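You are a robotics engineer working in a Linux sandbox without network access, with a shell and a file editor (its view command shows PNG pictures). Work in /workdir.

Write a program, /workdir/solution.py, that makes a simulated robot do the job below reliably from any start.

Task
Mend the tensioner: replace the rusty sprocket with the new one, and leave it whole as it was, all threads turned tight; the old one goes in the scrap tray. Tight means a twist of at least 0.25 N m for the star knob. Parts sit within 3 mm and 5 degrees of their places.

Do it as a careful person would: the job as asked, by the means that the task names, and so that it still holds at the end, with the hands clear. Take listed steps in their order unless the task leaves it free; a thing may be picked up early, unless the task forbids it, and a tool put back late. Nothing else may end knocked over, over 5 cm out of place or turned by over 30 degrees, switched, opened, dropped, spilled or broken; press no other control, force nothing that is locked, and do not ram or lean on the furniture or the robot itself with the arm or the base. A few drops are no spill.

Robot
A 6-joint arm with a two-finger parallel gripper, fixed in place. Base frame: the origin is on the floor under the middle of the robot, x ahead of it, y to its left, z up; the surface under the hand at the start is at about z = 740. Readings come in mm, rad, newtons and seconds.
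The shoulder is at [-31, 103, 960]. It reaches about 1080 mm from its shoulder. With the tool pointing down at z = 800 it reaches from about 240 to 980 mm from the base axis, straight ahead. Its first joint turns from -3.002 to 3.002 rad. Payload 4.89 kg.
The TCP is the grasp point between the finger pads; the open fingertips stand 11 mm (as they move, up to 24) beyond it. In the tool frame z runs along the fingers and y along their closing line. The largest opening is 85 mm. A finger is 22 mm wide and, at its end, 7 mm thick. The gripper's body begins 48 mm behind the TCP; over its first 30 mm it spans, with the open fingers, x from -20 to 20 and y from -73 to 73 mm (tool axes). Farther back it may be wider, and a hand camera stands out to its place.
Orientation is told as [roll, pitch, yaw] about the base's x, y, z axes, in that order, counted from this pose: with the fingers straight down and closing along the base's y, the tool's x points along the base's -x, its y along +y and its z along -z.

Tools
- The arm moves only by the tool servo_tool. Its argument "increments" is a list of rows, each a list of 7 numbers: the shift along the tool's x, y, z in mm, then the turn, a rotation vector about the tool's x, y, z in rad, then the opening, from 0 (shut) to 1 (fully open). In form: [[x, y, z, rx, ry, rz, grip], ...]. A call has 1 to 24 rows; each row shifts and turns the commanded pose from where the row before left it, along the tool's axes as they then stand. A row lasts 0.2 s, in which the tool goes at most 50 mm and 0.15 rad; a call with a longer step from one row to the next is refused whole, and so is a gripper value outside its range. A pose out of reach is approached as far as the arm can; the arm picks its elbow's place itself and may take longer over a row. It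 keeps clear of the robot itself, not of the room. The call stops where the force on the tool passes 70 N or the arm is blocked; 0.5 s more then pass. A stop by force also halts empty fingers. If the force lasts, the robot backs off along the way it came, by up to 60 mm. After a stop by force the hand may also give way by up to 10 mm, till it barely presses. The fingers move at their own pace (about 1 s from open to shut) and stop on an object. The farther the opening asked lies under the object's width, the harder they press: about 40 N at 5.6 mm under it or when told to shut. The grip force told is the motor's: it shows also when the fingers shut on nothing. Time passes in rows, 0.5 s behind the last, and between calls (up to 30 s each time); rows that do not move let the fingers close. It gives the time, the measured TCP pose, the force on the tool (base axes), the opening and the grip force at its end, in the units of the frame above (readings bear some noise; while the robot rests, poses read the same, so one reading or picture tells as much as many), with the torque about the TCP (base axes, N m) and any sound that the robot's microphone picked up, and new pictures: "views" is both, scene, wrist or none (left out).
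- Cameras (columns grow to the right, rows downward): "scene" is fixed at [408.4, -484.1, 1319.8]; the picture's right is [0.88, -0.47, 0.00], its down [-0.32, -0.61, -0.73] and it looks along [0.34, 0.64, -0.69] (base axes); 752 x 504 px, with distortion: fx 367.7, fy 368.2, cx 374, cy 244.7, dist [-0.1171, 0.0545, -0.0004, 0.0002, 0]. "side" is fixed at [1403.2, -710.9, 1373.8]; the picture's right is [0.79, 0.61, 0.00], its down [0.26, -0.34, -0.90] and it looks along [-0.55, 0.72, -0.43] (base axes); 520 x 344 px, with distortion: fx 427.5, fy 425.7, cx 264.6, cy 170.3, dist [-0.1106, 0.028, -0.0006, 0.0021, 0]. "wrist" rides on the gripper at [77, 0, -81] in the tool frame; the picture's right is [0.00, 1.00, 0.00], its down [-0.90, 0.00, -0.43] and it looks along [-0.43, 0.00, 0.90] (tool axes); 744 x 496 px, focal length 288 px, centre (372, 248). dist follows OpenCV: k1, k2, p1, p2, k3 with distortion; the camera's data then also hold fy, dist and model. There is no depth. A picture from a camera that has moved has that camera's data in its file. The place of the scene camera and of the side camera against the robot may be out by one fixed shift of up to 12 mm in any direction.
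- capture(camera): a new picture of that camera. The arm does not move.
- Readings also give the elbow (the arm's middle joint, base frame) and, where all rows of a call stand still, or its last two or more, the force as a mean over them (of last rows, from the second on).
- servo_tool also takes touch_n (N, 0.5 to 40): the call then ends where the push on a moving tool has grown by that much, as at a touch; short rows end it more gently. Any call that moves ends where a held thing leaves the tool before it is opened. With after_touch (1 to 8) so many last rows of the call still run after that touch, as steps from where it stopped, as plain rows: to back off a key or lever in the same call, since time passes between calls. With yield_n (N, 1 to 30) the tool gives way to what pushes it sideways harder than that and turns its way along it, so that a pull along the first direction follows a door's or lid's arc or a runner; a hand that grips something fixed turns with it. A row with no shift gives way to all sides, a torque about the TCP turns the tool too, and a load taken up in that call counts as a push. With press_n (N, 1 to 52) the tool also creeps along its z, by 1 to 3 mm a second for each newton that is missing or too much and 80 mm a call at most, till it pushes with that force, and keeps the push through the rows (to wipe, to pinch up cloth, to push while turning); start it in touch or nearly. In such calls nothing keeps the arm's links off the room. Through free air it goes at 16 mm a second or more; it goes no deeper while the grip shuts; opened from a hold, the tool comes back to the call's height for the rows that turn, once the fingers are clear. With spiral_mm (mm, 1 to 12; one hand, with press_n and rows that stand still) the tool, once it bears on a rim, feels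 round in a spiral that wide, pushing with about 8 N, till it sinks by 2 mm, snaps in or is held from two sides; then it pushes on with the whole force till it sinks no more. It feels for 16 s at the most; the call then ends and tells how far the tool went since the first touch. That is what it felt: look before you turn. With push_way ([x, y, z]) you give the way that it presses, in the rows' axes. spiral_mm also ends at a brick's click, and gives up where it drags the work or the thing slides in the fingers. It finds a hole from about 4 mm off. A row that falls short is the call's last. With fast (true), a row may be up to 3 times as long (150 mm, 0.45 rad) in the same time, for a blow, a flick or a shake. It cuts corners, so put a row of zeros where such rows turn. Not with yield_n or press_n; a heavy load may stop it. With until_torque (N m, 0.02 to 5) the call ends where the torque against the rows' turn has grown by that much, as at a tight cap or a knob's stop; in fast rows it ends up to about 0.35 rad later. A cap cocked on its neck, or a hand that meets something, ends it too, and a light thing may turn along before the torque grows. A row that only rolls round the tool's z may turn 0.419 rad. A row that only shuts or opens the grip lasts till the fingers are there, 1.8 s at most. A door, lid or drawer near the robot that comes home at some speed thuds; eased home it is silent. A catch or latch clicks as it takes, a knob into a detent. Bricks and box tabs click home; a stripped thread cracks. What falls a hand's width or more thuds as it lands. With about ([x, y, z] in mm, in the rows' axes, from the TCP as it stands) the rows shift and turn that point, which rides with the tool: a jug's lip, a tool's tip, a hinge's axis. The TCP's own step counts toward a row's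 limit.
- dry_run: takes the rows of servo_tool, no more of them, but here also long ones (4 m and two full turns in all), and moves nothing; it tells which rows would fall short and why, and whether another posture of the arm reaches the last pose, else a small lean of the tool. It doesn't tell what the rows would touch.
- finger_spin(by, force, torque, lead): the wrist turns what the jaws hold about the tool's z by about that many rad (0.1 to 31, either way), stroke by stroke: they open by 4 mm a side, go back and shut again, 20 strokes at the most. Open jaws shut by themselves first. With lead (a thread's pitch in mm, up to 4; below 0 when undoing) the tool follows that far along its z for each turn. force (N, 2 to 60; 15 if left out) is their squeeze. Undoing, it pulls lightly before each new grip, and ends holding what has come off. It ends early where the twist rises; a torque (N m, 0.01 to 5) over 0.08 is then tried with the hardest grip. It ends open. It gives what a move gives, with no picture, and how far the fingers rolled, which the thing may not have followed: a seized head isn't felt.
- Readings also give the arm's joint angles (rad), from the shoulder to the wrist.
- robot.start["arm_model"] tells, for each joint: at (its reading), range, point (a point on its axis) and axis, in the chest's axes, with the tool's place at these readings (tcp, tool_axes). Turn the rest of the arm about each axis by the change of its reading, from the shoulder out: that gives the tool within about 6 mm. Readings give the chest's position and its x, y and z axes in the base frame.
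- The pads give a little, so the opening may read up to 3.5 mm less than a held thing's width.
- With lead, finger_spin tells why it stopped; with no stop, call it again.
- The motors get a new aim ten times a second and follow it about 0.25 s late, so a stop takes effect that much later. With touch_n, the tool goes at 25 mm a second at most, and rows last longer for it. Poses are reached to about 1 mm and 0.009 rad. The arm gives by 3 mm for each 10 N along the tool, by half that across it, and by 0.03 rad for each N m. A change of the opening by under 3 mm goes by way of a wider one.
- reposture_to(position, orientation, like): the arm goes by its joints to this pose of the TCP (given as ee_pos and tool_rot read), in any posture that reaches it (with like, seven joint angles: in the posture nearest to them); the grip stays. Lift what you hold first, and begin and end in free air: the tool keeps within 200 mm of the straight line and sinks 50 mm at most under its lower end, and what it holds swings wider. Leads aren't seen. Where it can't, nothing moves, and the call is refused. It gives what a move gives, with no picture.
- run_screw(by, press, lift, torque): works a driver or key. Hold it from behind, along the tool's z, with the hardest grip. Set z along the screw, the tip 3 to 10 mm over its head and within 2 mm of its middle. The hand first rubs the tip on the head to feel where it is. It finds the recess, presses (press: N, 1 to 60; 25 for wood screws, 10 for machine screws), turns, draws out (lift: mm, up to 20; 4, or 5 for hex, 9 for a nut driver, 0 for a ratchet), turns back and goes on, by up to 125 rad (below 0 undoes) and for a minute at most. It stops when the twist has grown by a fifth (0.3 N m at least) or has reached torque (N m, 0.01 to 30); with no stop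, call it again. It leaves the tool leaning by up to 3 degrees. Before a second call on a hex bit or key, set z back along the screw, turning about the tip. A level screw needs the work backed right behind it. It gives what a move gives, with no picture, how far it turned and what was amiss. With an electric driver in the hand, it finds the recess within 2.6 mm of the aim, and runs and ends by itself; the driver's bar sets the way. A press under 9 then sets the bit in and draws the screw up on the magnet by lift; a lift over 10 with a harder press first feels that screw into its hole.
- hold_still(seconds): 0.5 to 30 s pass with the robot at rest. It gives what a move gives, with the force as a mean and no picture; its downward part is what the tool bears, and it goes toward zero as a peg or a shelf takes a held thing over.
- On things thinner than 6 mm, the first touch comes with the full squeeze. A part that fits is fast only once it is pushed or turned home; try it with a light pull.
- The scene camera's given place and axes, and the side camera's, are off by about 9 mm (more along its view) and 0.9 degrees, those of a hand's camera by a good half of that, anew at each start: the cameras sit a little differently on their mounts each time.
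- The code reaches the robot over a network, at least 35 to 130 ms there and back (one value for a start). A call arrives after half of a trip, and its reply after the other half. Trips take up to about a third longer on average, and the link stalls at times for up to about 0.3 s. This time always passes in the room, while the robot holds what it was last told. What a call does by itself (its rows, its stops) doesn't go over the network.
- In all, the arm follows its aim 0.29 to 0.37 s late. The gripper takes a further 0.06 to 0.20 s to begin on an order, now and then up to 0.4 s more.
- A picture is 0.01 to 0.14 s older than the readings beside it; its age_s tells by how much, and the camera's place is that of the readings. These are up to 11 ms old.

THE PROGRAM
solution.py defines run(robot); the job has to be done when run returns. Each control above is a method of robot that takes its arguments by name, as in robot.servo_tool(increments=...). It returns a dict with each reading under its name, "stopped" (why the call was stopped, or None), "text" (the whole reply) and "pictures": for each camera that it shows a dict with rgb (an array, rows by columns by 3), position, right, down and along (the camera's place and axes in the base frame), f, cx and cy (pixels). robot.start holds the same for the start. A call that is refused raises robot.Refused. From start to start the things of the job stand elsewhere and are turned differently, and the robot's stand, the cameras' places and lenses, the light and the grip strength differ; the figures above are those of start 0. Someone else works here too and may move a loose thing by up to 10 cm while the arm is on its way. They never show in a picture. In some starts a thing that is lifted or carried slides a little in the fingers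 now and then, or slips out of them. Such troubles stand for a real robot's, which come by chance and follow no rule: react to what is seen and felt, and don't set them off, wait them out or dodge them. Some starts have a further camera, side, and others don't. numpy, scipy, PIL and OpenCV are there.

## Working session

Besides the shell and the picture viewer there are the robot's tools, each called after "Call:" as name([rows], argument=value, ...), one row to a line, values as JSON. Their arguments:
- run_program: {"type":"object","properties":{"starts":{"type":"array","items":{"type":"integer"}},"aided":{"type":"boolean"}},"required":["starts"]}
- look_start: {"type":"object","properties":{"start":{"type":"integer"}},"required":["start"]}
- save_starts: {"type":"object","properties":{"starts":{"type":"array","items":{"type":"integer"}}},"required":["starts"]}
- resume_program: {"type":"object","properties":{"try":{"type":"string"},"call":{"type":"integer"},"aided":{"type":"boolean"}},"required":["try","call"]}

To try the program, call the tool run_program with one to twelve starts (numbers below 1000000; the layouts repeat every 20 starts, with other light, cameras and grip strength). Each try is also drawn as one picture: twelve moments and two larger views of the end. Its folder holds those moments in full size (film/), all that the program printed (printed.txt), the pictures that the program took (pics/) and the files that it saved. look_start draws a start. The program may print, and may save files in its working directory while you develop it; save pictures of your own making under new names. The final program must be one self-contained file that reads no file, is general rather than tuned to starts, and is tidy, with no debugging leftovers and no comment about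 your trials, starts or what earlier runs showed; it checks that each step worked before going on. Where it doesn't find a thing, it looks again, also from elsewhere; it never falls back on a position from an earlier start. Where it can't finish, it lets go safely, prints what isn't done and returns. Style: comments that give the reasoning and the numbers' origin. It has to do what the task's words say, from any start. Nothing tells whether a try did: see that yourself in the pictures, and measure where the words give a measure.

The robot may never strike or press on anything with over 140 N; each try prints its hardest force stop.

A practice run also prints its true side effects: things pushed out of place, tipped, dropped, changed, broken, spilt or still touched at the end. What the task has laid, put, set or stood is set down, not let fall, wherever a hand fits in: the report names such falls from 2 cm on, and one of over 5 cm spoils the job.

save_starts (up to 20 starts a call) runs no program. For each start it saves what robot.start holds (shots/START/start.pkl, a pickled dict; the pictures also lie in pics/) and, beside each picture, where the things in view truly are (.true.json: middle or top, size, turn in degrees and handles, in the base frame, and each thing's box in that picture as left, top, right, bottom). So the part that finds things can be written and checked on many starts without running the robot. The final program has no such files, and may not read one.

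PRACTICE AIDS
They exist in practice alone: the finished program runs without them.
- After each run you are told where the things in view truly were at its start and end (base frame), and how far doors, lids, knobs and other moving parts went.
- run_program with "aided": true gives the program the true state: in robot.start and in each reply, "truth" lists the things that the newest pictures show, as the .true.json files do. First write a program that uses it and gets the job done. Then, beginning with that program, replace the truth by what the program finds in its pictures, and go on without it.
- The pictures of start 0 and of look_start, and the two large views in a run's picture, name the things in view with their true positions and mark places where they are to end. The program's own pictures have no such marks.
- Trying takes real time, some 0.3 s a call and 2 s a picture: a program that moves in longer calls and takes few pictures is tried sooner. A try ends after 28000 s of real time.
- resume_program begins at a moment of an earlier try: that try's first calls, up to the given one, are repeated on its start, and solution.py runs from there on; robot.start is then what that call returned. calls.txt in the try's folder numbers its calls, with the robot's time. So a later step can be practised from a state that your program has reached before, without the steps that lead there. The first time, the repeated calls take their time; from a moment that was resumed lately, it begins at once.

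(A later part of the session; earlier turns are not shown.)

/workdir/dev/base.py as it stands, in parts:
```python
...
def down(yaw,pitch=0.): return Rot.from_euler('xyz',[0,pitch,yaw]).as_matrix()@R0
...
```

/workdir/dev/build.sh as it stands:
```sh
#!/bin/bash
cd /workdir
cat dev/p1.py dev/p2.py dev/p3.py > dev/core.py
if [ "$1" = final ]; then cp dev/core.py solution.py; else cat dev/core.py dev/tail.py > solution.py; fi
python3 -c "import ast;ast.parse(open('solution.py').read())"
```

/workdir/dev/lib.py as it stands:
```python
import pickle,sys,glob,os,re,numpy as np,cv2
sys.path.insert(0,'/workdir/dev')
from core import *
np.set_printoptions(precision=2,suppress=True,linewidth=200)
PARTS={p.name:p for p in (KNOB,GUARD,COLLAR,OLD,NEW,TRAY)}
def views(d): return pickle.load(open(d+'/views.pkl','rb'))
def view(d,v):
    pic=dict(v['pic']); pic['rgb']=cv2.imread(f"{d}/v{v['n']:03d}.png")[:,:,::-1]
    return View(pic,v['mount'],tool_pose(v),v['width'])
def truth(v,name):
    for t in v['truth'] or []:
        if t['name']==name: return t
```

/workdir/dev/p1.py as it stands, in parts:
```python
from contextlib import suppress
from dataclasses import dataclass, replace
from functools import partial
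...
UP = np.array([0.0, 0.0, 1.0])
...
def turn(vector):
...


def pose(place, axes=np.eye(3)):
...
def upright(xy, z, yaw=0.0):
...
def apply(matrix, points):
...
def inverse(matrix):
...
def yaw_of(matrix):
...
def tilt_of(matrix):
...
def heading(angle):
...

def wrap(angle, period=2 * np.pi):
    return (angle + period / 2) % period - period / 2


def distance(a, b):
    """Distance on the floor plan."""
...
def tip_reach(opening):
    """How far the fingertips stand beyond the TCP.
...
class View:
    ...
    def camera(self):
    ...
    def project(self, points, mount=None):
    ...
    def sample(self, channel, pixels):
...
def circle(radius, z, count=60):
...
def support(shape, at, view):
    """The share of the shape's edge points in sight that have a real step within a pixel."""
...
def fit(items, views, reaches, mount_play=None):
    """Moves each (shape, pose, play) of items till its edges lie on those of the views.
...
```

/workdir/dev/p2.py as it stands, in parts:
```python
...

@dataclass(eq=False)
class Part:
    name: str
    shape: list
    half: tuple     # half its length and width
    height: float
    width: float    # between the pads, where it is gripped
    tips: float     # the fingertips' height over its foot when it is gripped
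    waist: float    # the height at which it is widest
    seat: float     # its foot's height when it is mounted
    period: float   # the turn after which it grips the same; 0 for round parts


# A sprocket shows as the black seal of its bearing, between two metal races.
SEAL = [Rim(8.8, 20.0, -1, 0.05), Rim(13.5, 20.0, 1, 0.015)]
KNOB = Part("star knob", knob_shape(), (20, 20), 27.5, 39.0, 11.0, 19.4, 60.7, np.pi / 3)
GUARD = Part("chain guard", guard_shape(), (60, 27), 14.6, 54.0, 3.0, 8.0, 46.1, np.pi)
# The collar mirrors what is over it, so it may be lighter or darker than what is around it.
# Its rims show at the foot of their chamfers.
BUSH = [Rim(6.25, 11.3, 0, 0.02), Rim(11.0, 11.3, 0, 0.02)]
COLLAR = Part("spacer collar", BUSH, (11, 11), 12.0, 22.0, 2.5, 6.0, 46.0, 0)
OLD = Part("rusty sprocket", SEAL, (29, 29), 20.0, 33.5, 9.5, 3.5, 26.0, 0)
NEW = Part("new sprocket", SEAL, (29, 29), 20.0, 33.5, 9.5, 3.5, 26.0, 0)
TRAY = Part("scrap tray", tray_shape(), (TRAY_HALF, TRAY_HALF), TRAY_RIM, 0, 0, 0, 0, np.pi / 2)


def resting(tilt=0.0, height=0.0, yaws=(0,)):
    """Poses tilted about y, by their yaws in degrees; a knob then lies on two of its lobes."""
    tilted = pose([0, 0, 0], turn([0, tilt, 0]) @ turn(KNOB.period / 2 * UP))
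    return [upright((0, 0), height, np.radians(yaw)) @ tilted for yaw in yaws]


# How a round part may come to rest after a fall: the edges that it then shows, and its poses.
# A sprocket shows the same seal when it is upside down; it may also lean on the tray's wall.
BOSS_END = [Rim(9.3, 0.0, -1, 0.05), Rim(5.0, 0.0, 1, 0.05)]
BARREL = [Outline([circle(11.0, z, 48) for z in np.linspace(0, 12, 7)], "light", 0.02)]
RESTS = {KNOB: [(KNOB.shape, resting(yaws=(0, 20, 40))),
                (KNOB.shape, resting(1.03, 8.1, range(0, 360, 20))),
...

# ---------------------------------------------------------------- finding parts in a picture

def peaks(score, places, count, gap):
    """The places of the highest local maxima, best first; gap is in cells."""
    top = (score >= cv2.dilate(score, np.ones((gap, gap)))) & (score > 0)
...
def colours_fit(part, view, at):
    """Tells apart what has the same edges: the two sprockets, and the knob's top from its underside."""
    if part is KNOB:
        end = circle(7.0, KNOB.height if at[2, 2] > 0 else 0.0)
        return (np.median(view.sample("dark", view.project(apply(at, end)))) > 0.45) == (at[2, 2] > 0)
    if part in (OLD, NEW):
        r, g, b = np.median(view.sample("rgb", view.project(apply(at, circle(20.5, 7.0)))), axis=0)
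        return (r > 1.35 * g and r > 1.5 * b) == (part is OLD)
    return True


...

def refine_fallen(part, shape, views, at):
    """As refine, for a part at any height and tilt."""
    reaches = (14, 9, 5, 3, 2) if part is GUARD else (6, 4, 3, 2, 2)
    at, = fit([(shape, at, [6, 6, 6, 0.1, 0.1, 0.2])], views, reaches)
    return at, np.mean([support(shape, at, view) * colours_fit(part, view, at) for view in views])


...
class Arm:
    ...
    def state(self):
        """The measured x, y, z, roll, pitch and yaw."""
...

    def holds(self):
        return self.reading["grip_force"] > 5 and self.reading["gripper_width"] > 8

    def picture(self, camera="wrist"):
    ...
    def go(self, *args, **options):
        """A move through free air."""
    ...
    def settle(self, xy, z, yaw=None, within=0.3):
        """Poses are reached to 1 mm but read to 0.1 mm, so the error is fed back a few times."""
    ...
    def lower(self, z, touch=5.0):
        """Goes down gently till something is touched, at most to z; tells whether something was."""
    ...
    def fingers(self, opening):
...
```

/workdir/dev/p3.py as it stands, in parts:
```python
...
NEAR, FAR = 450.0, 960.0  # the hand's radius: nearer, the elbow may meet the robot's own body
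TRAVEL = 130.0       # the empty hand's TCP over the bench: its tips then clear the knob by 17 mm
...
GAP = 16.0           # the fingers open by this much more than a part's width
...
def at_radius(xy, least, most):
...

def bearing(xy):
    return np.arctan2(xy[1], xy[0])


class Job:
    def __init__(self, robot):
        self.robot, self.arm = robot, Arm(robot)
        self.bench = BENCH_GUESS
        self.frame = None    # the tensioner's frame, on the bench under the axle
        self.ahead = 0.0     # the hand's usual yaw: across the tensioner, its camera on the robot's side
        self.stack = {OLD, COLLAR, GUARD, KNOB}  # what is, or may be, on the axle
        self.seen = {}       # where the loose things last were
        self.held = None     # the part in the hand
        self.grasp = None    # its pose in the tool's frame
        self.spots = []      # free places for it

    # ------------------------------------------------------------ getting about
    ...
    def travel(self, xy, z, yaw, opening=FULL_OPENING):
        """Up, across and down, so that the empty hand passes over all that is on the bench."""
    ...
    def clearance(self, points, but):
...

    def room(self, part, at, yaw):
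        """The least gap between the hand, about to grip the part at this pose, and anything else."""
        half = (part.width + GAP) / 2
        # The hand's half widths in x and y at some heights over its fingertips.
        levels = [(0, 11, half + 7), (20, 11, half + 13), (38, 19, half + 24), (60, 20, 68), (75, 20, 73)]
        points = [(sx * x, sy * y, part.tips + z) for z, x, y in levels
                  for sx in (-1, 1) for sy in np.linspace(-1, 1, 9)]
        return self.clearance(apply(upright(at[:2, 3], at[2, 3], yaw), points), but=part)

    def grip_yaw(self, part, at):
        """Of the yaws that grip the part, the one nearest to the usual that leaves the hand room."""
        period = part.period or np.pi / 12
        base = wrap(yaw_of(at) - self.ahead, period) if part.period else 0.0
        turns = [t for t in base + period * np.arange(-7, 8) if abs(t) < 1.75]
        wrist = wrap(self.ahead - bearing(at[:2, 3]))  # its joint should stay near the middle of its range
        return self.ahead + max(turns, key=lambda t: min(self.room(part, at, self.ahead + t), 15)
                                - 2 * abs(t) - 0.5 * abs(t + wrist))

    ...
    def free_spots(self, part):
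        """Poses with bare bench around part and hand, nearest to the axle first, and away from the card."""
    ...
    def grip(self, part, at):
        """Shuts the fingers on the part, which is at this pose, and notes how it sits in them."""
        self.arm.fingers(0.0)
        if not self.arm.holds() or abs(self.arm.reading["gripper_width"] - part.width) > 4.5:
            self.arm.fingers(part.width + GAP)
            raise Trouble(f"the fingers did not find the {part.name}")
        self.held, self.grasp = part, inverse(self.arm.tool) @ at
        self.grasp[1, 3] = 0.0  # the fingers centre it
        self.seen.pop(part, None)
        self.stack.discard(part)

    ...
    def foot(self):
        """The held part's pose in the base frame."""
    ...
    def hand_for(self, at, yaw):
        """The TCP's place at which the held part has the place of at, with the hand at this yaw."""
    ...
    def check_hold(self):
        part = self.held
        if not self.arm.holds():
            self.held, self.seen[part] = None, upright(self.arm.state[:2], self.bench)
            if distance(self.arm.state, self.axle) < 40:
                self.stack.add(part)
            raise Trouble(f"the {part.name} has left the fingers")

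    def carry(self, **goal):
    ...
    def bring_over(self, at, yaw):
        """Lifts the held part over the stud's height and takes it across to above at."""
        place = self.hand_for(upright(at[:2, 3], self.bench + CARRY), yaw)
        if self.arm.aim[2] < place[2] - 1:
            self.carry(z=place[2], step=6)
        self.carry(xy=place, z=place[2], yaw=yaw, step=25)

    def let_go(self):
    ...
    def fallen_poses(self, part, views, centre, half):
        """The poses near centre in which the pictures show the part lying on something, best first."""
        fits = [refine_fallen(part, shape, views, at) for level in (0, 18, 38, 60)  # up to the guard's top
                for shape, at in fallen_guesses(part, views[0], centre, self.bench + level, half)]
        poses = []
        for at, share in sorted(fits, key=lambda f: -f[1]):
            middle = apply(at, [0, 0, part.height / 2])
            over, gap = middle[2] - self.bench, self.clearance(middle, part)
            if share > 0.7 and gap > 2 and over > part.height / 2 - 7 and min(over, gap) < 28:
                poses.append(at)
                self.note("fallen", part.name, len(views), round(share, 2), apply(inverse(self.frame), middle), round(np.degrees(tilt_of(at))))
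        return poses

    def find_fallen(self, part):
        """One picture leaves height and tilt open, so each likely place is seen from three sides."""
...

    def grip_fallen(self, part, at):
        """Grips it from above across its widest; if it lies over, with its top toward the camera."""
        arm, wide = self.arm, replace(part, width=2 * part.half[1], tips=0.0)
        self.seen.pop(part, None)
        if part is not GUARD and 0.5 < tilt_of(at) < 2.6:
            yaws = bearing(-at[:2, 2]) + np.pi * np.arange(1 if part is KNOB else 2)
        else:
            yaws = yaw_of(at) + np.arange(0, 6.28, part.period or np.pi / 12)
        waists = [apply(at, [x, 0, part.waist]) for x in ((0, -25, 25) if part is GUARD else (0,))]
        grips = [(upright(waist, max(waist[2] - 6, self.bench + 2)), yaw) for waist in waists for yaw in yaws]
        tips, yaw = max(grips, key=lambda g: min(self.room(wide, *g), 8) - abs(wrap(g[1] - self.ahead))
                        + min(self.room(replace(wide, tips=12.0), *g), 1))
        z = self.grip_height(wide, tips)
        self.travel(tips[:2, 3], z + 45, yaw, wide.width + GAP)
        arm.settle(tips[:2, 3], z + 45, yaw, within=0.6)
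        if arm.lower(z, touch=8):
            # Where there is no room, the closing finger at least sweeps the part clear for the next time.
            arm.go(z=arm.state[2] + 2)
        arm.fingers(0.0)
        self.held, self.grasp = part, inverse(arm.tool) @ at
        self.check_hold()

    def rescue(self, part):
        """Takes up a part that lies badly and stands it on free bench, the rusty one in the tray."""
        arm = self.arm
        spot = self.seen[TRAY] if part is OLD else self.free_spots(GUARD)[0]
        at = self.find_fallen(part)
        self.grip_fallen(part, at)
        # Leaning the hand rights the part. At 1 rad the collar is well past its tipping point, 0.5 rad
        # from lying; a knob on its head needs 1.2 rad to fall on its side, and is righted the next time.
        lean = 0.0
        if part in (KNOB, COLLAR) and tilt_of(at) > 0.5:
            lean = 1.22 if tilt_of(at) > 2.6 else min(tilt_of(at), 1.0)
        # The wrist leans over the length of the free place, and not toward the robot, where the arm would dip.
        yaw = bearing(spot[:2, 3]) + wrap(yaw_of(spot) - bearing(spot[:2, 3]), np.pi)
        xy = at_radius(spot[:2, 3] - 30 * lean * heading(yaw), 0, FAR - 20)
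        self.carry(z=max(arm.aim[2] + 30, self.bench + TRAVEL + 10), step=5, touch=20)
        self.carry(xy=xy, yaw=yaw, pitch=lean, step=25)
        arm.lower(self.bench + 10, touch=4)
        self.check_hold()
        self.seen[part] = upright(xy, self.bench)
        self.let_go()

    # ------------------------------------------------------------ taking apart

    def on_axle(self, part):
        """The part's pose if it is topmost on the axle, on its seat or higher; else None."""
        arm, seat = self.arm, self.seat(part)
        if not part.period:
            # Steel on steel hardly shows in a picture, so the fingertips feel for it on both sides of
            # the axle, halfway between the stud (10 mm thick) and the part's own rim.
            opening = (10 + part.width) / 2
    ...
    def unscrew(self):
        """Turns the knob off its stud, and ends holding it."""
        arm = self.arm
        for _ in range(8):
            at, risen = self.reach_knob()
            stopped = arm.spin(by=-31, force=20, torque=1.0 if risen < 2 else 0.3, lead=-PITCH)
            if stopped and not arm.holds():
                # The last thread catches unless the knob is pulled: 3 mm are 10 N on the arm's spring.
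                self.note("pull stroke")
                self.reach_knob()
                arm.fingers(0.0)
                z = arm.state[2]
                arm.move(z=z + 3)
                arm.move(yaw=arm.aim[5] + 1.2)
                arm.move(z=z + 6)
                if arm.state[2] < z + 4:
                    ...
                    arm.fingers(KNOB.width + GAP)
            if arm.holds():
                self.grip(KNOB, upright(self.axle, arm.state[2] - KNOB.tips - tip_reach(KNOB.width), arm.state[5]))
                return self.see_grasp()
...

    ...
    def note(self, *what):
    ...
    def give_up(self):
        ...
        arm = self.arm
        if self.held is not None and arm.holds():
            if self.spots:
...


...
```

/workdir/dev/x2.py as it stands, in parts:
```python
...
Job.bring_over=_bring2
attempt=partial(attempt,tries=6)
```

View /workdir/v/a.png

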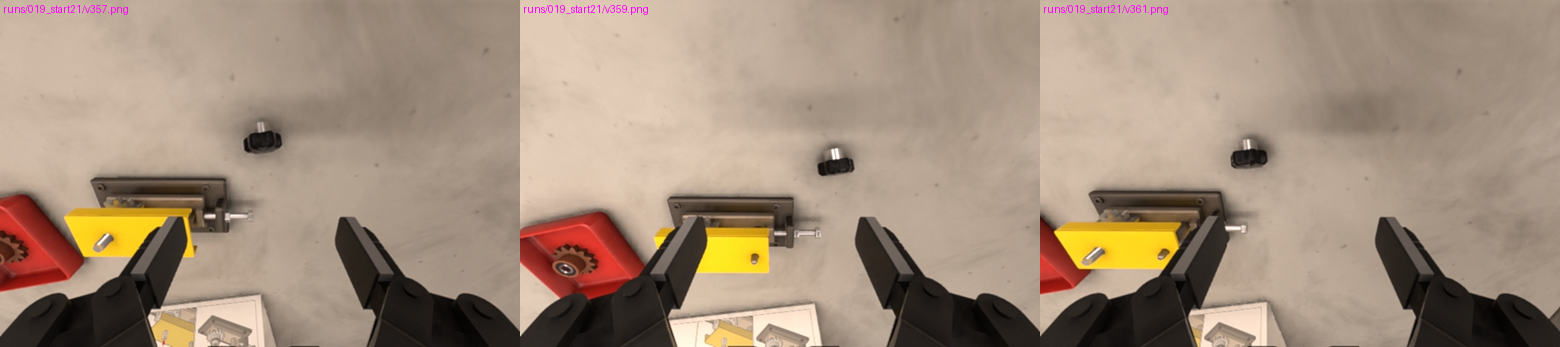

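```bash
cd /workdir; cp dev/p2.py dev/p2_v3.py; cp dev/p3.py dev/p3_v3.py; python3 - <<'E'
import re
def sub(s,a,b,n=1):
    assert s.count(a)>=1,(a,s.count(a))
    if n==1: assert s.count(a)==1,(a,s.count(a))
    return s.replace(a,b)
p=open('dev/p2.py').read()
p=sub(p,'''        end = circle(7.0, KNOB.height if at[2, 2] > 0 else 0.0)
        return (np.median(view.sample("dark", view.project(apply(at, end)))) > 0.45) == (at[2, 2] > 0)
''','''        # The boss is bright, and shows unless the head hides it.
        top_up = at[2, 2] > 0
        spots = circle(7.0, 0.0) if not top_up else circle(7.0, KNOB.height if at[2, 2] > 0.8 else KNOB.waist)
        return (np.median(view.sample("dark", view.project(apply(at, spots)))) > 0.45) == top_up
''')
p=sub(p,'''    at, = fit([(shape, at, [6, 6, 6, 0.1, 0.1, 0.2])], views, reaches)
    return at, np.mean([support(shape, at, view) * colours_fit(part, view, at) for view in views])
''','''    at, = fit([(shape, guess, [6, 6, 6, 0.1, 0.1, 0.2])], views, reaches)
    share = np.mean([support(shape, at, view) * colours_fit(part, view, at) for view in views])
    return at, share * (abs(tilt_of(at) - tilt_of(guess)) < 0.4)
''')
p=sub(p,'def refine_fallen(part, shape, views, at):','def refine_fallen(part, shape, views, guess):')
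p=sub(p,'''    def holds(self):
        return self.reading["grip_force"] > 5 and self.reading["gripper_width"] > 8
''','''    def holds(self, width):
        """Fingers that have lost a part may still press on something thinner, such as the stud."""
        return self.reading["grip_force"] > 5 and self.reading["gripper_width"] > 0.7 * width
''')
open('dev/p2.py','w').write(p)

p=open('dev/p3.py').read()
p=sub(p,'''        self.grasp = None    # its pose in the tool's frame
''','''        self.grasp = None    # its pose in the tool's frame
        self.width = 0.0     # its width between the pads
''')
a=p.index('    def room(self'); b=p.index('    def grip_yaw')
p=p[:a]+'''    def hand_room(self, part, tips, opening):
        """The least gap between the hand and anything but the part; tips is its pose at the fingertips."""
        half = opening / 2
        # The hand's half widths in x and y at some heights over its fingertips; the last is its camera.
        levels = [(0, 11, half + 7), (20, 11, half + 13), (38, 19, half + 24), (60, 20, 68), (75, 20, 73), (95, 90, 30)]
        points = [(sx * x, sy * y, z) for z, x, y in levels for sx in (-1, 1) for sy in np.linspace(-1, 1, 9)]
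        return self.clearance(apply(tips, points), but=part)

    def room(self, part, at, yaw):
        """That gap when the hand is about to grip the part upright at this pose."""
        return self.hand_room(part, upright(at[:2, 3], at[2, 3] + part.tips, yaw), part.width + GAP)

'''+p[b:]
p=sub(p,'''        if not self.arm.holds() or abs(self.arm.reading["gripper_width"] - part.width) > 4.5:''','''        if abs(self.arm.reading["gripper_width"] - part.width) > 4.5:''')
p=sub(p,'''        self.held, self.grasp = part, inverse(self.arm.tool) @ at
        self.grasp[1, 3]''','''        self.held, self.grasp, self.width = part, inverse(self.arm.tool) @ at, part.width
        self.grasp[1, 3]''')
p=sub(p,'''        if not self.arm.holds():
            self.held, self.seen[part] = None''','''        if not self.arm.holds(self.width):
            self.arm.fingers(self.width + GAP)
            self.held, self.seen[part] = None''')
p=sub(p,'self.carry(z=place[2], step=6)','self.carry(z=place[2], step=6, touch=30)')
p=sub(p,'if stopped and not arm.holds():','if stopped and not arm.holds(KNOB.width):')
p=sub(p,'''            if arm.holds():
                self.grip(KNOB''','''            if arm.holds(KNOB.width):
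                self.grip(KNOB''')
p=sub(p,'if self.held is not None and arm.holds():','if self.held is not None and arm.holds(self.width):')
a=p.index('    def grip_fallen'); b=p.index('    # ------------------------------------------------------------ taking apart')
p=p[:a]+'''    def grip_fallen(self, part, at):
        """Grips it in the way that has room and, if it can, rights it; returns the lean for setting it down."""
        arm = self.arm
        self.seen.pop(part, None)

        def merit(grip):
            # Fingers that stop on something 8 mm short of their depth still get a hold.
            deep, shallow = (self.hand_room(part, upright((0, 0), up) @ grip.tips(self.bench), grip.width + 8)
                             for up in (0, 8))
            return (min(deep, 3) + 3 * min(shallow, 3) + 4 * bool(grip.lean_after)
                    - 0.3 * abs(wrap(grip.yaw - self.ahead)) - 0.02 * distance(grip.point, at[:2, 3]))

        grip = max(fallen_grips(part, at), key=merit)
        place = apply(grip.tips(self.bench), tip_reach(grip.width) * UP)
        self.travel(place, self.bench + TRAVEL, grip.yaw, grip.width + 8)
        arm.go(z=place[2] + 45, pitch=grip.lean, step=20)
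        arm.settle(place, place[2] + 45, within=0.6)
        if arm.lower(place[2], touch=8):
            arm.go(z=arm.state[2] + 2)
        arm.fingers(0.0)
        self.held, self.grasp, self.width = part, inverse(arm.tool) @ at, grip.width
        self.check_hold()
        return grip.lean_after

    def rescue(self, part):
        """Takes up a part that lies badly and stands it on free bench, the rusty one in the tray."""
        arm = self.arm
        spot = self.seen[TRAY] if part is OLD else self.free_spots(GUARD)[0]
        lean = self.grip_fallen(part, self.find_fallen(part))
        # The wrist leans over the length of the free place, and not toward the robot, where the arm would dip.
        yaw = bearing(spot[:2, 3]) + wrap(yaw_of(spot) - bearing(spot[:2, 3]), np.pi)
        xy = self.hand_for(spot, yaw)[:2] if part is GUARD else spot[:2, 3] - 30 * lean * heading(yaw)
        self.carry(z=max(arm.aim[2] + 30, self.bench + TRAVEL + 10), step=5, touch=20)
        self.carry(xy=at_radius(xy, 0, FAR - 20), yaw=yaw, pitch=lean, step=25)
        arm.lower(self.bench + 10, touch=4)
        self.check_hold()
        self.seen[part] = upright(self.foot()[:2, 3], self.bench)
        arm.fingers(2 * part.half[1] + 4)  # room for it to settle
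        self.let_go()

'''+p[b:]
open('dev/p3.py','w').write(p)

p=open('dev/p2.py').read()
p=sub(p,'''

# ---------------------------------------------------------------- finding parts in a picture
''','''

@dataclass
class Grip:
    point: np.ndarray  # where the pads pinch the part
    yaw: float
    width: float
    lean: float = 0.0        # the hand's pitch when it grips
    lean_after: float = 0.0  # and when it sets the part down

    def tips(self, bench):
        """The hand's pose at its fingertips, which reach 10 mm past the pinch where the bench lets them."""
        lean = turn([0, self.lean, 0])
        return upright(self.point, max(self.point[2] - 10, bench + 2), self.yaw) @ pose(-4 * lean[2, 0] * UP, lean)


def fallen_grips(part, at):
    """The ways to grip a part in this pose from above. Leaning the hand afterwards turns it upright."""
    waist, tilt, widest = apply(at, part.waist * UP), tilt_of(at), 2 * part.half[1]
    yaws = yaw_of(at) + np.arange(0, 6.28, part.period or np.pi / 12)
    away = bearing(-at[:2, 2])  # at this yaw a lying part's top is toward the camera, which a lean raises
    if part is GUARD:
        return [Grip(apply(at, [x, 0, part.waist]), yaw, widest) for x in (0, -22, 22, -44, 44) for yaw in yaws]
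    if part is KNOB and tilt > 2.6:
        # By its boss. The wrist can lean by a quarter turn in all, so the knob first gets onto its side.
        return [Grip(at[:3, 3], yaw, 18.0, -0.35, 1.22) for yaw in np.arange(24) * np.pi / 12]
    if part is KNOB and tilt > 0.5:
        return [Grip(waist, away, widest, 0.0, tilt)]
    if part is COLLAR and tilt > 0.5:
        # 1 rad is twice what tips it onto a face. Gripped by its faces, it only gets to where there is room.
        return [grip for yaw in (away, away + np.pi)
                for grip in (Grip(waist, yaw, widest, 0.0, 1.0), Grip(waist, yaw + np.pi / 2, part.height))]
    return [Grip(waist, yaw, widest) for yaw in yaws]


# ---------------------------------------------------------------- finding parts in a picture
''')
p=p.replace("pose(-4 * lean[2, 0] * UP, lean)","pose([0, 0, 0], lean)")
open('dev/p2.py','w').write(p)
p=open('dev/p3.py').read()
p=sub(p,'''def bearing(xy):
    return np.arctan2(xy[1], xy[0])


''','')
open('dev/p3.py','w').write(p)
p=open('dev/p1.py').read()
p=sub(p,'''def wrap(angle''','''def bearing(xy):
    return np.arctan2(xy[1], xy[0])


def wrap(angle''')
p=p.replace("from dataclasses import dataclass, replace","from dataclasses import dataclass")
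open('dev/p1.py','w').write(p)
E
grep -n "replace(" dev/p?.py; dev/build.sh; python3 dev/t11.py runs/019_start21 "star knob" 357 359 361
```

```text
[438. 166. 756.] 58
(np.float64(0.0), 0, array([ 0.17,  0.61, -2.06]), np.float64(52.309250931386075), [0.77, 0.66, 0.78], [np.True_, np.True_, np.True_])
(np.float64(0.7325057345872316), 0, array([ 0.16,  0.58, -1.96]), np.float64(52.27526332911033), [0.77, 0.67, 0.76], [np.True_, np.True_, np.True_])
(np.float64(0.7301955445585548), 18, array([ 0.23,  0.6 , -2.09]), np.float64(52.26126403124997), [0.78, 0.65, 0.77], [np.True_, np.True_, np.True_])
(np.float64(0.731103234558177), 0, array([ 0.1 ,  0.57, -1.89]), np.float64(52.37941107559463), [0.76, 0.68, 0.75], [np.True_, np.True_, np.True_])
(np.float64(0.0), 0, array([ 0.19,  0.62, -2.04]), np.float64(52.22853359411188), [0.77, 0.65, 0.76], [np.True_, np.True_, np.True_])
```

```bash
cd /workdir; python3 - <<'E'
p=open('dev/p2.py').read()
p=p.replace("Grip(at[:3, 3], yaw, 18.0, -0.35, 1.22)","Grip(at[:3, 3] + 1.5 * UP, yaw, 18.0, -0.35, 1.22)")
open('dev/p2.py','w').write(p)
p=open('dev/p3.py').read()
p=p.replace("if share > 0.7 and gap > 2","if share > 0.65 and gap > 2")
p=p.replace('''        place = apply(grip.tips(self.bench), tip_reach''','''        self.note("grip", grip, merit(grip))
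        place = apply(grip.tips(self.bench), tip_reach''')
open('dev/p3.py','w').write(p)
E
sed -i 's/attempt=partial(attempt,tries=6)//' dev/x2.py
dev/build.sh; (cat dev/core.py dev/tail.py; echo SEED=0; cat dev/x2.py) > solution.py; grep -n "SEED=" runs/019_start12/solution.py
```

```text
1305:SEED=1
```

```bash
cd /workdir; (cat dev/core.py dev/tail.py; echo SEED=1; cat dev/x2.py) > solution.py; df -h /workdir | tail -1
```

```text
/dev/vda        252G  6.7G   75G   9% /
```

Call:
run_program(starts=[12,13,14,17,18,19,20,21,22,23,24,25], aided=true)

```text
start 12: the program ran to its end; ended at 1224 s after 493 calls; force stops 0; side effects: none; picture: runs/020_start12/film.png
truly, at the start (base frame, mm): new sprocket middle [732.0, 116.0, 750.0], turned -15.0 degrees; chain guard middle [597.0, 138.0, 793.0], turned -45.0 degrees; star knob middle [615.0, 120.0, 814.0], turned -45.0 degrees; rusty sprocket middle [615.0, 120.0, 776.0], turned -45.0 degrees; scrap top [820.0, -42.0, 744.0], turned -45.0 degrees
truly, at the end (base frame, mm): new sprocket middle [616.0, 120.0, 776.0], turned -15.0 degrees; chain guard middle [598.0, 138.0, 793.0], turned -45.0 degrees; star knob middle [615.0, 120.0, 814.0], turned -79.0 degrees; rusty sprocket middle [821.0, -44.0, 754.0], turned -87.0 degrees; scrap top [820.0, -42.0, 744.0], turned -45.0 degrees; scrap tray middle [820.0, -42.0, 755.0], turned -45.0 degrees; leaflet middle [772.0, 359.0, 873.0], turned -45.0 degrees
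Trouble: the chain guard has left the fingers.
Trouble: the chain guard has left the fingers.
DROP rusty sprocket off carry 4/11 # 192 [144. -13.  10.] moved 30 tilt 0
Trouble: the rusty sprocket has left the fingers.
DROP spacer collar on carry 2/4 # 265 [ 41. -91.   6.] moved 100 tilt 0
Trouble: the spacer collar has left the fingers.
DROP chain guard on carry 3/7 # 318 [-69. -78.  13.] moved 48 tilt 11
Trouble: the chain guard has left the fingers.
Trouble: the chain guard is not where it was seen.
The tensioner has its new sprocket and is tight; the rusty one is in the scrap tray.

start 13: the program ran to its end; ended at 1077 s after 425 calls; force stops 0; side effects: none; picture: runs/020_start13/film.png
truly, at the start (base frame, mm): new sprocket middle [722.0, -350.0, 750.0], turned -42.0 degrees; chain guard middle [570.0, -275.0, 793.0], turned -90.0 degrees; star knob middle [570.0, -300.0, 814.0], turned -90.0 degrees; rusty sprocket middle [570.0, -300.0, 776.0], turned -90.0 degrees; scrap top [582.0, -504.0, 744.0], turned -12.0 degrees; scrap tray middle [582.0, -504.0, 755.0], turned -12.0 degrees
truly, at the end (base frame, mm): new sprocket middle [570.0, -300.0, 776.0], turned -42.0 degrees; chain guard middle [570.0, -275.0, 793.0], turned -90.0 degrees; star knob middle [570.0, -300.0, 814.0], turned -118.0 degrees; rusty sprocket middle [582.0, -504.0, 754.0], turned -90.0 degrees; scrap top [582.0, -504.0, 744.0], turned -12.0 degrees; scrap tray middle [582.0, -504.0, 755.0], turned -12.0 degrees; leaflet middle [906.0, -262.0, 873.0], turned -90.0 degrees
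DROP chain guard off lift 37 # 121 [-25.   0.  54.] moved 2 tilt 0
Trouble: the chain guard has left the fingers.
DROP spacer collar off carry 2/5 # 165 [115. -92.   7.] moved 53 tilt 180
Trouble: the spacer collar has left the fingers.
DROP new sprocket on carry 4/7 # 230 [ 18. 106.  11.] moved 87 tilt 0
Trouble: the new sprocket has left the fingers.
DROP spacer collar on carry 3/9 # 286 [101. -81.   7.] moved 37 tilt 180
Trouble: the spacer collar has left the fingers.
The tensioner has its new sprocket and is tight; the rusty one is in the scrap tray.

start 14: the program ran to its end; ended at 1318 s after 551 calls; force stops 0; side effects: none; picture: runs/020_start14/film.png
truly, at the start (base frame, mm): new sprocket middle [606.0, 25.0, 750.0], turned -166.0 degrees; chain guard middle [633.0, 173.0, 793.0], turned -45.0 degrees; star knob middle [651.0, 156.0, 814.0], turned -45.0 degrees; rusty sprocket middle [651.0, 155.0, 776.0], turned -45.0 degrees; scrap top [856.0, -7.0, 744.0], turned -45.0 degrees; leaflet middle [719.0, 395.0, 873.0], turned -51.0 degrees
truly, at the end (base frame, mm): new sprocket middle [650.0, 155.0, 776.0], turned -168.0 degrees; chain guard middle [633.0, 173.0, 793.0], turned -45.0 degrees; star knob middle [651.0, 156.0, 814.0], turned -132.0 degrees; rusty sprocket middle [856.0, -7.0, 754.0], turned 26.0 degrees; scrap top [857.0, -7.0, 744.0], turned -45.0 degrees; scrap tray middle [857.0, -7.0, 755.0], turned -45.0 degrees; leaflet middle [719.0, 395.0, 873.0], turned -51.0 degrees
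DROP spacer collar off carry 2/5 # 124 [ 56. -22.   6.] moved 35 tilt 0
Trouble: the spacer collar has left the fingers.
Trouble: the spacer collar has left the fingers.
Trouble: the spacer collar has left the fingers.
Trouble: the fingers met something on their way down to the spacer collar.
DROP rusty sprocket off carry 6/11 # 269 [159.  27.  10.] moved 31 tilt 0
Trouble: the rusty sprocket has left the fingers.
DROP star knob on carry 5/5 # 403 [177. -60.  16.] moved 183 tilt 58
Trouble: the star knob has left the fingers.
Trouble: the star knob is not where it was seen.
The tensioner has its new sprocket and is tight; the rusty one is in the scrap tray.

start 17: the program ran to its end; ended at 1079 s after 480 calls; force stops 0; side effects: none; picture: runs/020_start17/film.png
truly, at the start (base frame, mm): new sprocket middle [510.0, -373.0, 750.0], turned -113.0 degrees; chain guard middle [670.0, -325.0, 793.0], turned -90.0 degrees; star knob middle [670.0, -350.0, 814.0], turned -90.0 degrees; rusty sprocket middle [670.0, -351.0, 776.0], turned -90.0 degrees; scrap top [595.0, -540.0, 744.0], turned -130.0 degrees
truly, at the end (base frame, mm): new sprocket middle [670.0, -351.0, 776.0], turned -115.0 degrees; spacer collar middle [670.0, -350.0, 792.0], turned 141.0 degrees; chain guard middle [497.0, -461.0, 747.0], turned -90.0 degrees; star knob middle [551.0, -217.0, 754.0], turned -2.0 degrees; rusty sprocket middle [595.0, -540.0, 754.0], turned -90.0 degrees; scrap top [595.0, -540.0, 744.0], turned -130.0 degrees; scrap tray middle [595.0, -540.0, 755.0], turned -130.0 degrees
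DROP star knob off carry 4/5 # 83 [-51. -89.  15.] moved 15 tilt 0
Trouble: the star knob has left the fingers.
DROP chain guard off carry 4/9 # 124 [-148.  -70.    8.] moved 53 tilt 180
Trouble: the chain guard has left the fingers.
Trouble: the fingers met something on their way down to the chain guard.
DROP spacer collar off carry 2/4 # 204 [-21. -68.   7.] moved 27 tilt 0
Trouble: the spacer collar has left the fingers.
DROP new sprocket on lift 53 # 261 [  23. -163.   11.] moved 3 tilt 0
Trouble: the new sprocket has left the fingers.
DROP spacer collar on carry 5/7 # 303 [-21. -89.  11.] moved 91 tilt 90
Trouble: the spacer collar has left the fingers.
Trouble: the spacer collar is not in sight.
Trouble: the chain guard does not go down over the stud.
Trouble: the chain guard does not go down over the stud.
Trouble: the chain guard does not go down over the stud.
Trouble: the chain guard does not go down over the stud.
Trouble: the chain guard does not go down over the stud.
Trouble: the chain guard does not go down over the stud.
Trouble: the chain guard does not go down over the stud.
Trouble: the chain guard does not go down over the stud.
Not done: put the chain guard on; screw the star knob on; tighten the star knob; check the result.

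start 18: the program ran to its end; ended at 1393 s after 522 calls; force stops 0; side effects: none; picture: runs/020_start18/film.png
truly, at the start (base frame, mm): new sprocket middle [616.0, 31.0, 750.0], turned 164.0 degrees; chain guard middle [633.0, 173.0, 793.0], turned -45.0 degrees; star knob middle [651.0, 156.0, 814.0], turned -45.0 degrees; rusty sprocket middle [651.0, 155.0, 776.0], turned -45.0 degrees; scrap top [856.0, -7.0, 744.0], turned -45.0 degrees
truly, at the end (base frame, mm): new sprocket middle [650.0, 156.0, 776.0], turned 163.0 degrees; chain guard middle [633.0, 173.0, 793.0], turned -45.0 degrees; star knob middle [651.0, 156.0, 814.0], turned -71.0 degrees; rusty sprocket middle [855.0, -9.0, 754.0], turned -45.0 degrees; scrap top [856.0, -7.0, 744.0], turned -45.0 degrees; scrap tray middle [856.0, -7.0, 755.0], turned -45.0 degrees
DROP star knob off carry 3/5 # 108 [-16. -71.  16.] moved 34 tilt 58
Trouble: the star knob has left the fingers.
Trouble: a move ended early (out of reach).
DROP spacer collar off carry 1/5 # 230 [66.  2.  6.] moved 4 tilt 180
Trouble: the spacer collar has left the fingers.
DROP spacer collar on carry 2/5 # 317 [ 60. -19.  10.] moved 39 tilt 90
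Trouble: the spacer collar has left the fingers.
Trouble: the spacer collar is not in sight.
DROP chain guard on carry 2/7 # 405 [-103.  -75.    7.] moved 37 tilt 0
Trouble: the chain guard has left the fingers.
The tensioner has its new sprocket and is tight; the rusty one is in the scrap tray.

start 19: the program ran to its end; ended at 1645 s after 480 calls; force stops 0; side effects: none; picture: runs/020_start19/film.png
truly, at the start (base frame, mm): new sprocket middle [648.0, 157.0, 750.0], turned -109.0 degrees; chain guard middle [562.0, 244.0, 793.0], turned -45.0 degrees; star knob middle [580.0, 226.0, 814.0], turned -45.0 degrees; rusty sprocket middle [580.0, 226.0, 776.0], turned -45.0 degrees; scrap top [785.0, 64.0, 744.0], turned -45.0 degrees; scrap tray middle [785.0, 64.0, 755.0], turned -45.0 degrees
truly, at the end (base frame, mm): thrust ring middle [580.0, 227.0, 763.0], turned -45.0 degrees; new sprocket middle [663.0, 141.0, 750.0], turned -116.0 degrees; spacer collar middle [512.0, 155.0, 746.0], turned -44.0 degrees; chain guard middle [375.0, 315.0, 747.0], turned -45.0 degrees; star knob middle [569.0, 99.0, 754.0], turned 105.0 degrees; rusty sprocket middle [647.0, 179.0, 754.0], turned 171.0 degrees; scrap top [785.0, 64.0, 744.0], turned -45.0 degrees; scrap tray middle [785.0, 64.0, 755.0], turned -45.0 degrees
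DROP star knob off carry 3/5 # 70 [ -1. -68.  14.] moved 36 tilt 0
Trouble: the star knob has left the fingers.
DROP chain guard off carry 3/5 # 112 [-40. -83.   7.] moved 33 tilt 0
Trouble: the chain guard has left the fingers.
DROP rusty sprocket off carry 1/11 # 170 [81. 14. 14.] moved 12 tilt 165
Trouble: the rusty sprocket has left the fingers.
Trouble: the rusty sprocket is not in sight.
Trouble: the rusty sprocket is not in sight.
Trouble: the rusty sprocket is not in sight.
Trouble: the rusty sprocket is not in sight.
Trouble: the rusty sprocket is not in sight.
Trouble: the rusty sprocket is not in sight.
Trouble: the rusty sprocket is not in sight.
Not done: put the rusty sprocket in the scrap tray; put the new sprocket on; put the spacer collar on; put the chain guard on; screw the star knob on; tighten the star knob; check the result.

start 20: the program ran to its end; ended at 1967 s after 653 calls; force stops 0; side effects: ct worn was dropped, not set down; picture: runs/020_start20/film.png
truly, at the start (base frame, mm): new sprocket middle [813.0, 111.0, 750.0], turned 40.0 degrees; chain guard middle [704.0, 173.0, 793.0], turned -45.0 degrees; star knob middle [721.0, 156.0, 814.0], turned -45.0 degrees; rusty sprocket middle [722.0, 155.0, 776.0], turned -45.0 degrees; scrap top [926.0, -7.0, 744.0], turned -45.0 degrees
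truly, at the end (base frame, mm): thrust ring middle [721.0, 156.0, 763.0], turned -45.0 degrees; new sprocket middle [813.0, 111.0, 750.0], turned 40.0 degrees; spacer collar middle [706.0, -33.0, 746.0], turned 122.0 degrees; chain guard middle [581.0, 140.0, 747.0], turned -45.0 degrees; star knob middle [677.0, 53.0, 754.0], turned 105.0 degrees; rusty sprocket middle [764.0, 15.0, 750.0], turned -84.0 degrees; scrap top [926.0, -7.0, 744.0], turned -45.0 degrees
DROP star knob off carry 5/5 # 76 [ 126. -153.   14.] moved 136 tilt 180
Trouble: the star knob has left the fingers.
Trouble: the star knob has left the fingers.
Trouble: the star knob is not where it was seen.
DROP spacer collar off carry 1/5 # 294 [ 75. -27.   6.] moved 9 tilt 180
Trouble: the spacer collar has left the fingers.
DROP rusty sprocket off carry 6/11 # 343 [130. -69.  10.] moved 107 tilt 180
Trouble: the rusty sprocket has left the fingers.
Trouble: the rusty sprocket is not in sight.
Trouble: the rusty sprocket is not in sight.
Trouble: the rusty sprocket is not in sight.
Trouble: the rusty sprocket is not in sight.
Trouble: the rusty sprocket is not in sight.
Trouble: the rusty sprocket is not in sight.
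Trouble: the rusty sprocket is not in sight.
Not done: put the rusty sprocket in the scrap tray; put the new sprocket on; put the spacer collar on; put the chain guard on; screw the star knob on; tighten the star knob; check the result.

start 21: the program ran to its end; ended at 2199 s after 656 calls; force stops 0; side effects: ct knob on the floor; picture: runs/020_start21/film.png
truly, at the start (base frame, mm): new sprocket middle [703.0, -89.0, 750.0], turned -21.0 degrees; chain guard middle [597.0, 138.0, 793.0], turned -45.0 degrees; star knob middle [615.0, 120.0, 814.0], turned -45.0 degrees; rusty sprocket middle [615.0, 120.0, 776.0], turned -45.0 degrees; scrap top [783.0, 33.0, 744.0], turned 150.0 degrees
truly, at the end (base frame, mm): new sprocket middle [616.0, 121.0, 776.0], turned 26.0 degrees; chain guard middle [597.0, 138.0, 793.0], turned -45.0 degrees; star knob middle [205.0, -163.0, 16.0], turned 17.0 degrees; rusty sprocket middle [787.0, 32.0, 754.0], turned 32.0 degrees; scrap top [787.0, 31.0, 744.0], turned 150.0 degrees; scrap tray middle [787.0, 31.0, 755.0], turned 150.0 degrees
DROP spacer collar off lift 45 # 120 [ 0. -0. 52.] moved 2 tilt 0
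Trouble: the spacer collar has left the fingers.
DROP rusty sprocket off carry 4/8 # 160 [82. 25. 10.] moved 58 tilt 0
Trouble: the rusty sprocket has left the fingers.
DROP new sprocket on carry 3/10 # 208 [143. -73.  10.] moved 49 tilt 0
Trouble: the new sprocket has left the fingers.
DROP spacer collar on carry 3/5 # 252 [ 79. -85.   6.] moved 116 tilt 180
Trouble: the spacer collar has left the fingers.
DROP star knob on carry 5/5 # 328 [ -90. -490. -724.] moved 499 tilt 58
Trouble: the star knob has left the fingers.
Trouble: the star knob is not in sight.
Trouble: the star knob is not in sight.
Trouble: the star knob is not in sight.
Trouble: the star knob is not in sight.
Trouble: the star knob is not in sight.
Trouble: the star knob is not in sight.
Trouble: the star knob is not in sight.
Not done: screw the star knob on; tighten the star knob; check the result.

start 22: the program ran to its end; ended at 1342 s after 643 calls; force stops 0; side effects: none; picture: runs/020_start22/film.png
truly, at the start (base frame, mm): new sprocket middle [806.0, 184.0, 750.0], turned -29.0 degrees; chain guard middle [668.0, 209.0, 793.0], turned -45.0 degrees; star knob middle [686.0, 191.0, 814.0], turned -45.0 degrees; rusty sprocket middle [686.0, 191.0, 776.0], turned -45.0 degrees; scrap top [728.0, 38.0, 744.0], turned 30.0 degrees
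truly, at the end (base frame, mm): new sprocket middle [686.0, 191.0, 776.0], turned -29.0 degrees; spacer collar middle [686.0, 191.0, 792.0], turned -99.0 degrees; chain guard middle [584.0, 187.0, 761.0], turned -45.0 degrees; star knob middle [604.0, 124.0, 754.0], turned -22.0 degrees; rusty sprocket middle [707.0, 67.0, 754.0], turned 23.0 degrees; scrap top [725.0, 43.0, 744.0], turned 30.0 degrees; scrap tray middle [725.0, 43.0, 755.0], turned 30.0 degrees
DROP chain guard off carry 3/7 # 92 [-107.  -84.    7.] moved 1 tilt 0
Trouble: the chain guard has left the fingers.
DROP spacer collar off carry 1/7 # 134 unseen
Trouble: the spacer collar has left the fingers.
Trouble: the spacer collar is not in sight.
DROP rusty sprocket off carry 1/7 # 283 [103. -73.  14.] moved 57 tilt 0
Trouble: the rusty sprocket has left the fingers.
DROP spacer collar on lift 68 # 341 [-102.  -92.    6.] moved 3 tilt 0
Trouble: the spacer collar has left the fingers.
DROP chain guard on carry 5/9 # 381 [-69. -75.  21.] moved 40 tilt 33
Trouble: the chain guard has left the fingers.
Trouble: the chain guard is not in sight.
Trouble: the chain guard is not in sight.
Trouble: the chain guard is not in sight.
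Trouble: the chain guard is not in sight.
Trouble: the chain guard is not in sight.
Trouble: the chain guard is not in sight.
Trouble: the chain guard is not in sight.
Not done: put the chain guard on; screw the star knob on; tighten the star knob; check the result.

start 23: the program ran to its end; ended at 978 s after 380 calls; force stops 0; side effects: none; picture: runs/020_start23/film.png
truly, at the start (base frame, mm): new sprocket middle [387.0, 562.0, 750.0], turned 120.0 degrees; chain guard middle [275.0, 570.0, 793.0], turned 0.0 degrees; star knob middle [300.0, 570.0, 814.0], turned 0.0 degrees; rusty sprocket middle [300.0, 570.0, 776.0], turned 0.0 degrees; scrap top [509.0, 575.0, 744.0], turned -174.0 degrees; scrap tray middle [509.0, 575.0, 755.0], turned -174.0 degrees
truly, at the end (base frame, mm): new sprocket middle [300.0, 570.0, 776.0], turned 180.0 degrees; chain guard middle [275.0, 570.0, 793.0], turned 0.0 degrees; star knob middle [300.0, 570.0, 814.0], turned 88.0 degrees; rusty sprocket middle [509.0, 575.0, 754.0], turned 1.0 degrees; scrap top [509.0, 575.0, 744.0], turned -174.0 degrees; scrap tray middle [509.0, 575.0, 755.0], turned -174.0 degrees; leaflet middle [290.0, 776.0, 873.0], turned 0.0 degrees
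DROP spacer collar off carry 3/6 # 115 [  25. -197.    6.] moved 128 tilt 0
Trouble: the spacer collar has left the fingers.
DROP rusty sprocket off lift 47 # 158 [ 1.  0. 36.] moved 2 tilt 0
Trouble: the rusty sprocket has left the fingers.
DROP spacer collar on carry 5/6 # 224 [-0.  0. 52.] moved 0 tilt 0
Trouble: the spacer collar has left the fingers.
DROP star knob on carry 2/5 # 286 [  65. -103.   14.] moved 104 tilt 0
Trouble: the star knob has left the fingers.
The tensioner has its new sprocket and is tight; the rusty one is in the scrap tray.

start 24: the program ran to its end; ended at 977 s after 353 calls; force stops 0; side effects: none; picture: runs/020_start24/film.png
truly, at the start (base frame, mm): new sprocket middle [780.0, 135.0, 750.0], turned 89.0 degrees; chain guard middle [633.0, 173.0, 793.0], turned -45.0 degrees; star knob middle [651.0, 156.0, 814.0], turned -45.0 degrees; rusty sprocket middle [651.0, 155.0, 776.0], turned -45.0 degrees; scrap top [856.0, -7.0, 744.0], turned -45.0 degrees; scrap tray middle [856.0, -7.0, 755.0], turned -45.0 degrees
truly, at the end (base frame, mm): new sprocket middle [651.0, 156.0, 776.0], turned 90.0 degrees; chain guard middle [633.0, 174.0, 793.0], turned -45.0 degrees; star knob middle [651.0, 156.0, 814.0], turned -138.0 degrees; rusty sprocket middle [855.0, -8.0, 754.0], turned -45.0 degrees; scrap top [856.0, -7.0, 744.0], turned -45.0 degrees; scrap tray middle [856.0, -7.0, 755.0], turned -45.0 degrees; leaflet middle [811.0, 354.0, 873.0], turned -49.0 degrees
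DROP spacer collar on lift 84 # 188 [118.  -9.   6.] moved 2 tilt 0
Trouble: the spacer collar has left the fingers.
Trouble: the spacer collar has left the fingers.
The tensioner has its new sprocket and is tight; the rusty one is in the scrap tray.

start 25: the program ran to its end; ended at 1133 s after 472 calls; force stops 0; side effects: none; picture: runs/020_start25/film.png
truly, at the start (base frame, mm): new sprocket middle [471.0, -500.0, 750.0], turned 94.0 degrees; chain guard middle [570.0, -425.0, 793.0], turned -90.0 degrees; star knob middle [570.0, -450.0, 814.0], turned -90.0 degrees; rusty sprocket middle [570.0, -451.0, 776.0], turned -90.0 degrees; scrap top [651.0, -623.0, 744.0], turned -7.0 degrees; leaflet middle [898.0, -386.0, 873.0], turned -83.0 degrees
truly, at the end (base frame, mm): new sprocket middle [570.0, -450.0, 776.0], turned 88.0 degrees; chain guard middle [570.0, -425.0, 793.0], turned -90.0 degrees; star knob middle [570.0, -450.0, 814.0], turned 121.0 degrees; rusty sprocket middle [643.0, -601.0, 754.0], turned -90.0 degrees; scrap top [651.0, -624.0, 744.0], turned -7.0 degrees; scrap tray middle [651.0, -624.0, 755.0], turned -7.0 degrees; leaflet middle [898.0, -386.0, 873.0], turned -83.0 degrees
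DROP star knob off carry 4/5 # 77 [-37. -88.  14.] moved 16 tilt 0
Trouble: the star knob has left the fingers.
DROP chain guard off carry 2/5 # 121 [-35. -68.  13.] moved 37 tilt 11
Trouble: the chain guard has left the fingers.
Trouble: the chain guard is not where it was seen.
DROP rusty sprocket off carry 7/8 # 241 [151.  73.  14.] moved 23 tilt 0
Trouble: the rusty sprocket has left the fingers.
DROP new sprocket on carry 1/5 # 270 [ 42. -86.  10.] moved 50 tilt 0
Trouble: the new sprocket has left the fingers.
DROP star knob on carry 3/6 # 373 [ 63. -23.  14.] moved 44 tilt 0
Trouble: the star knob has left the fingers.
The tensioner has its new sprocket and is tight; the rusty one is in the scrap tray.
```

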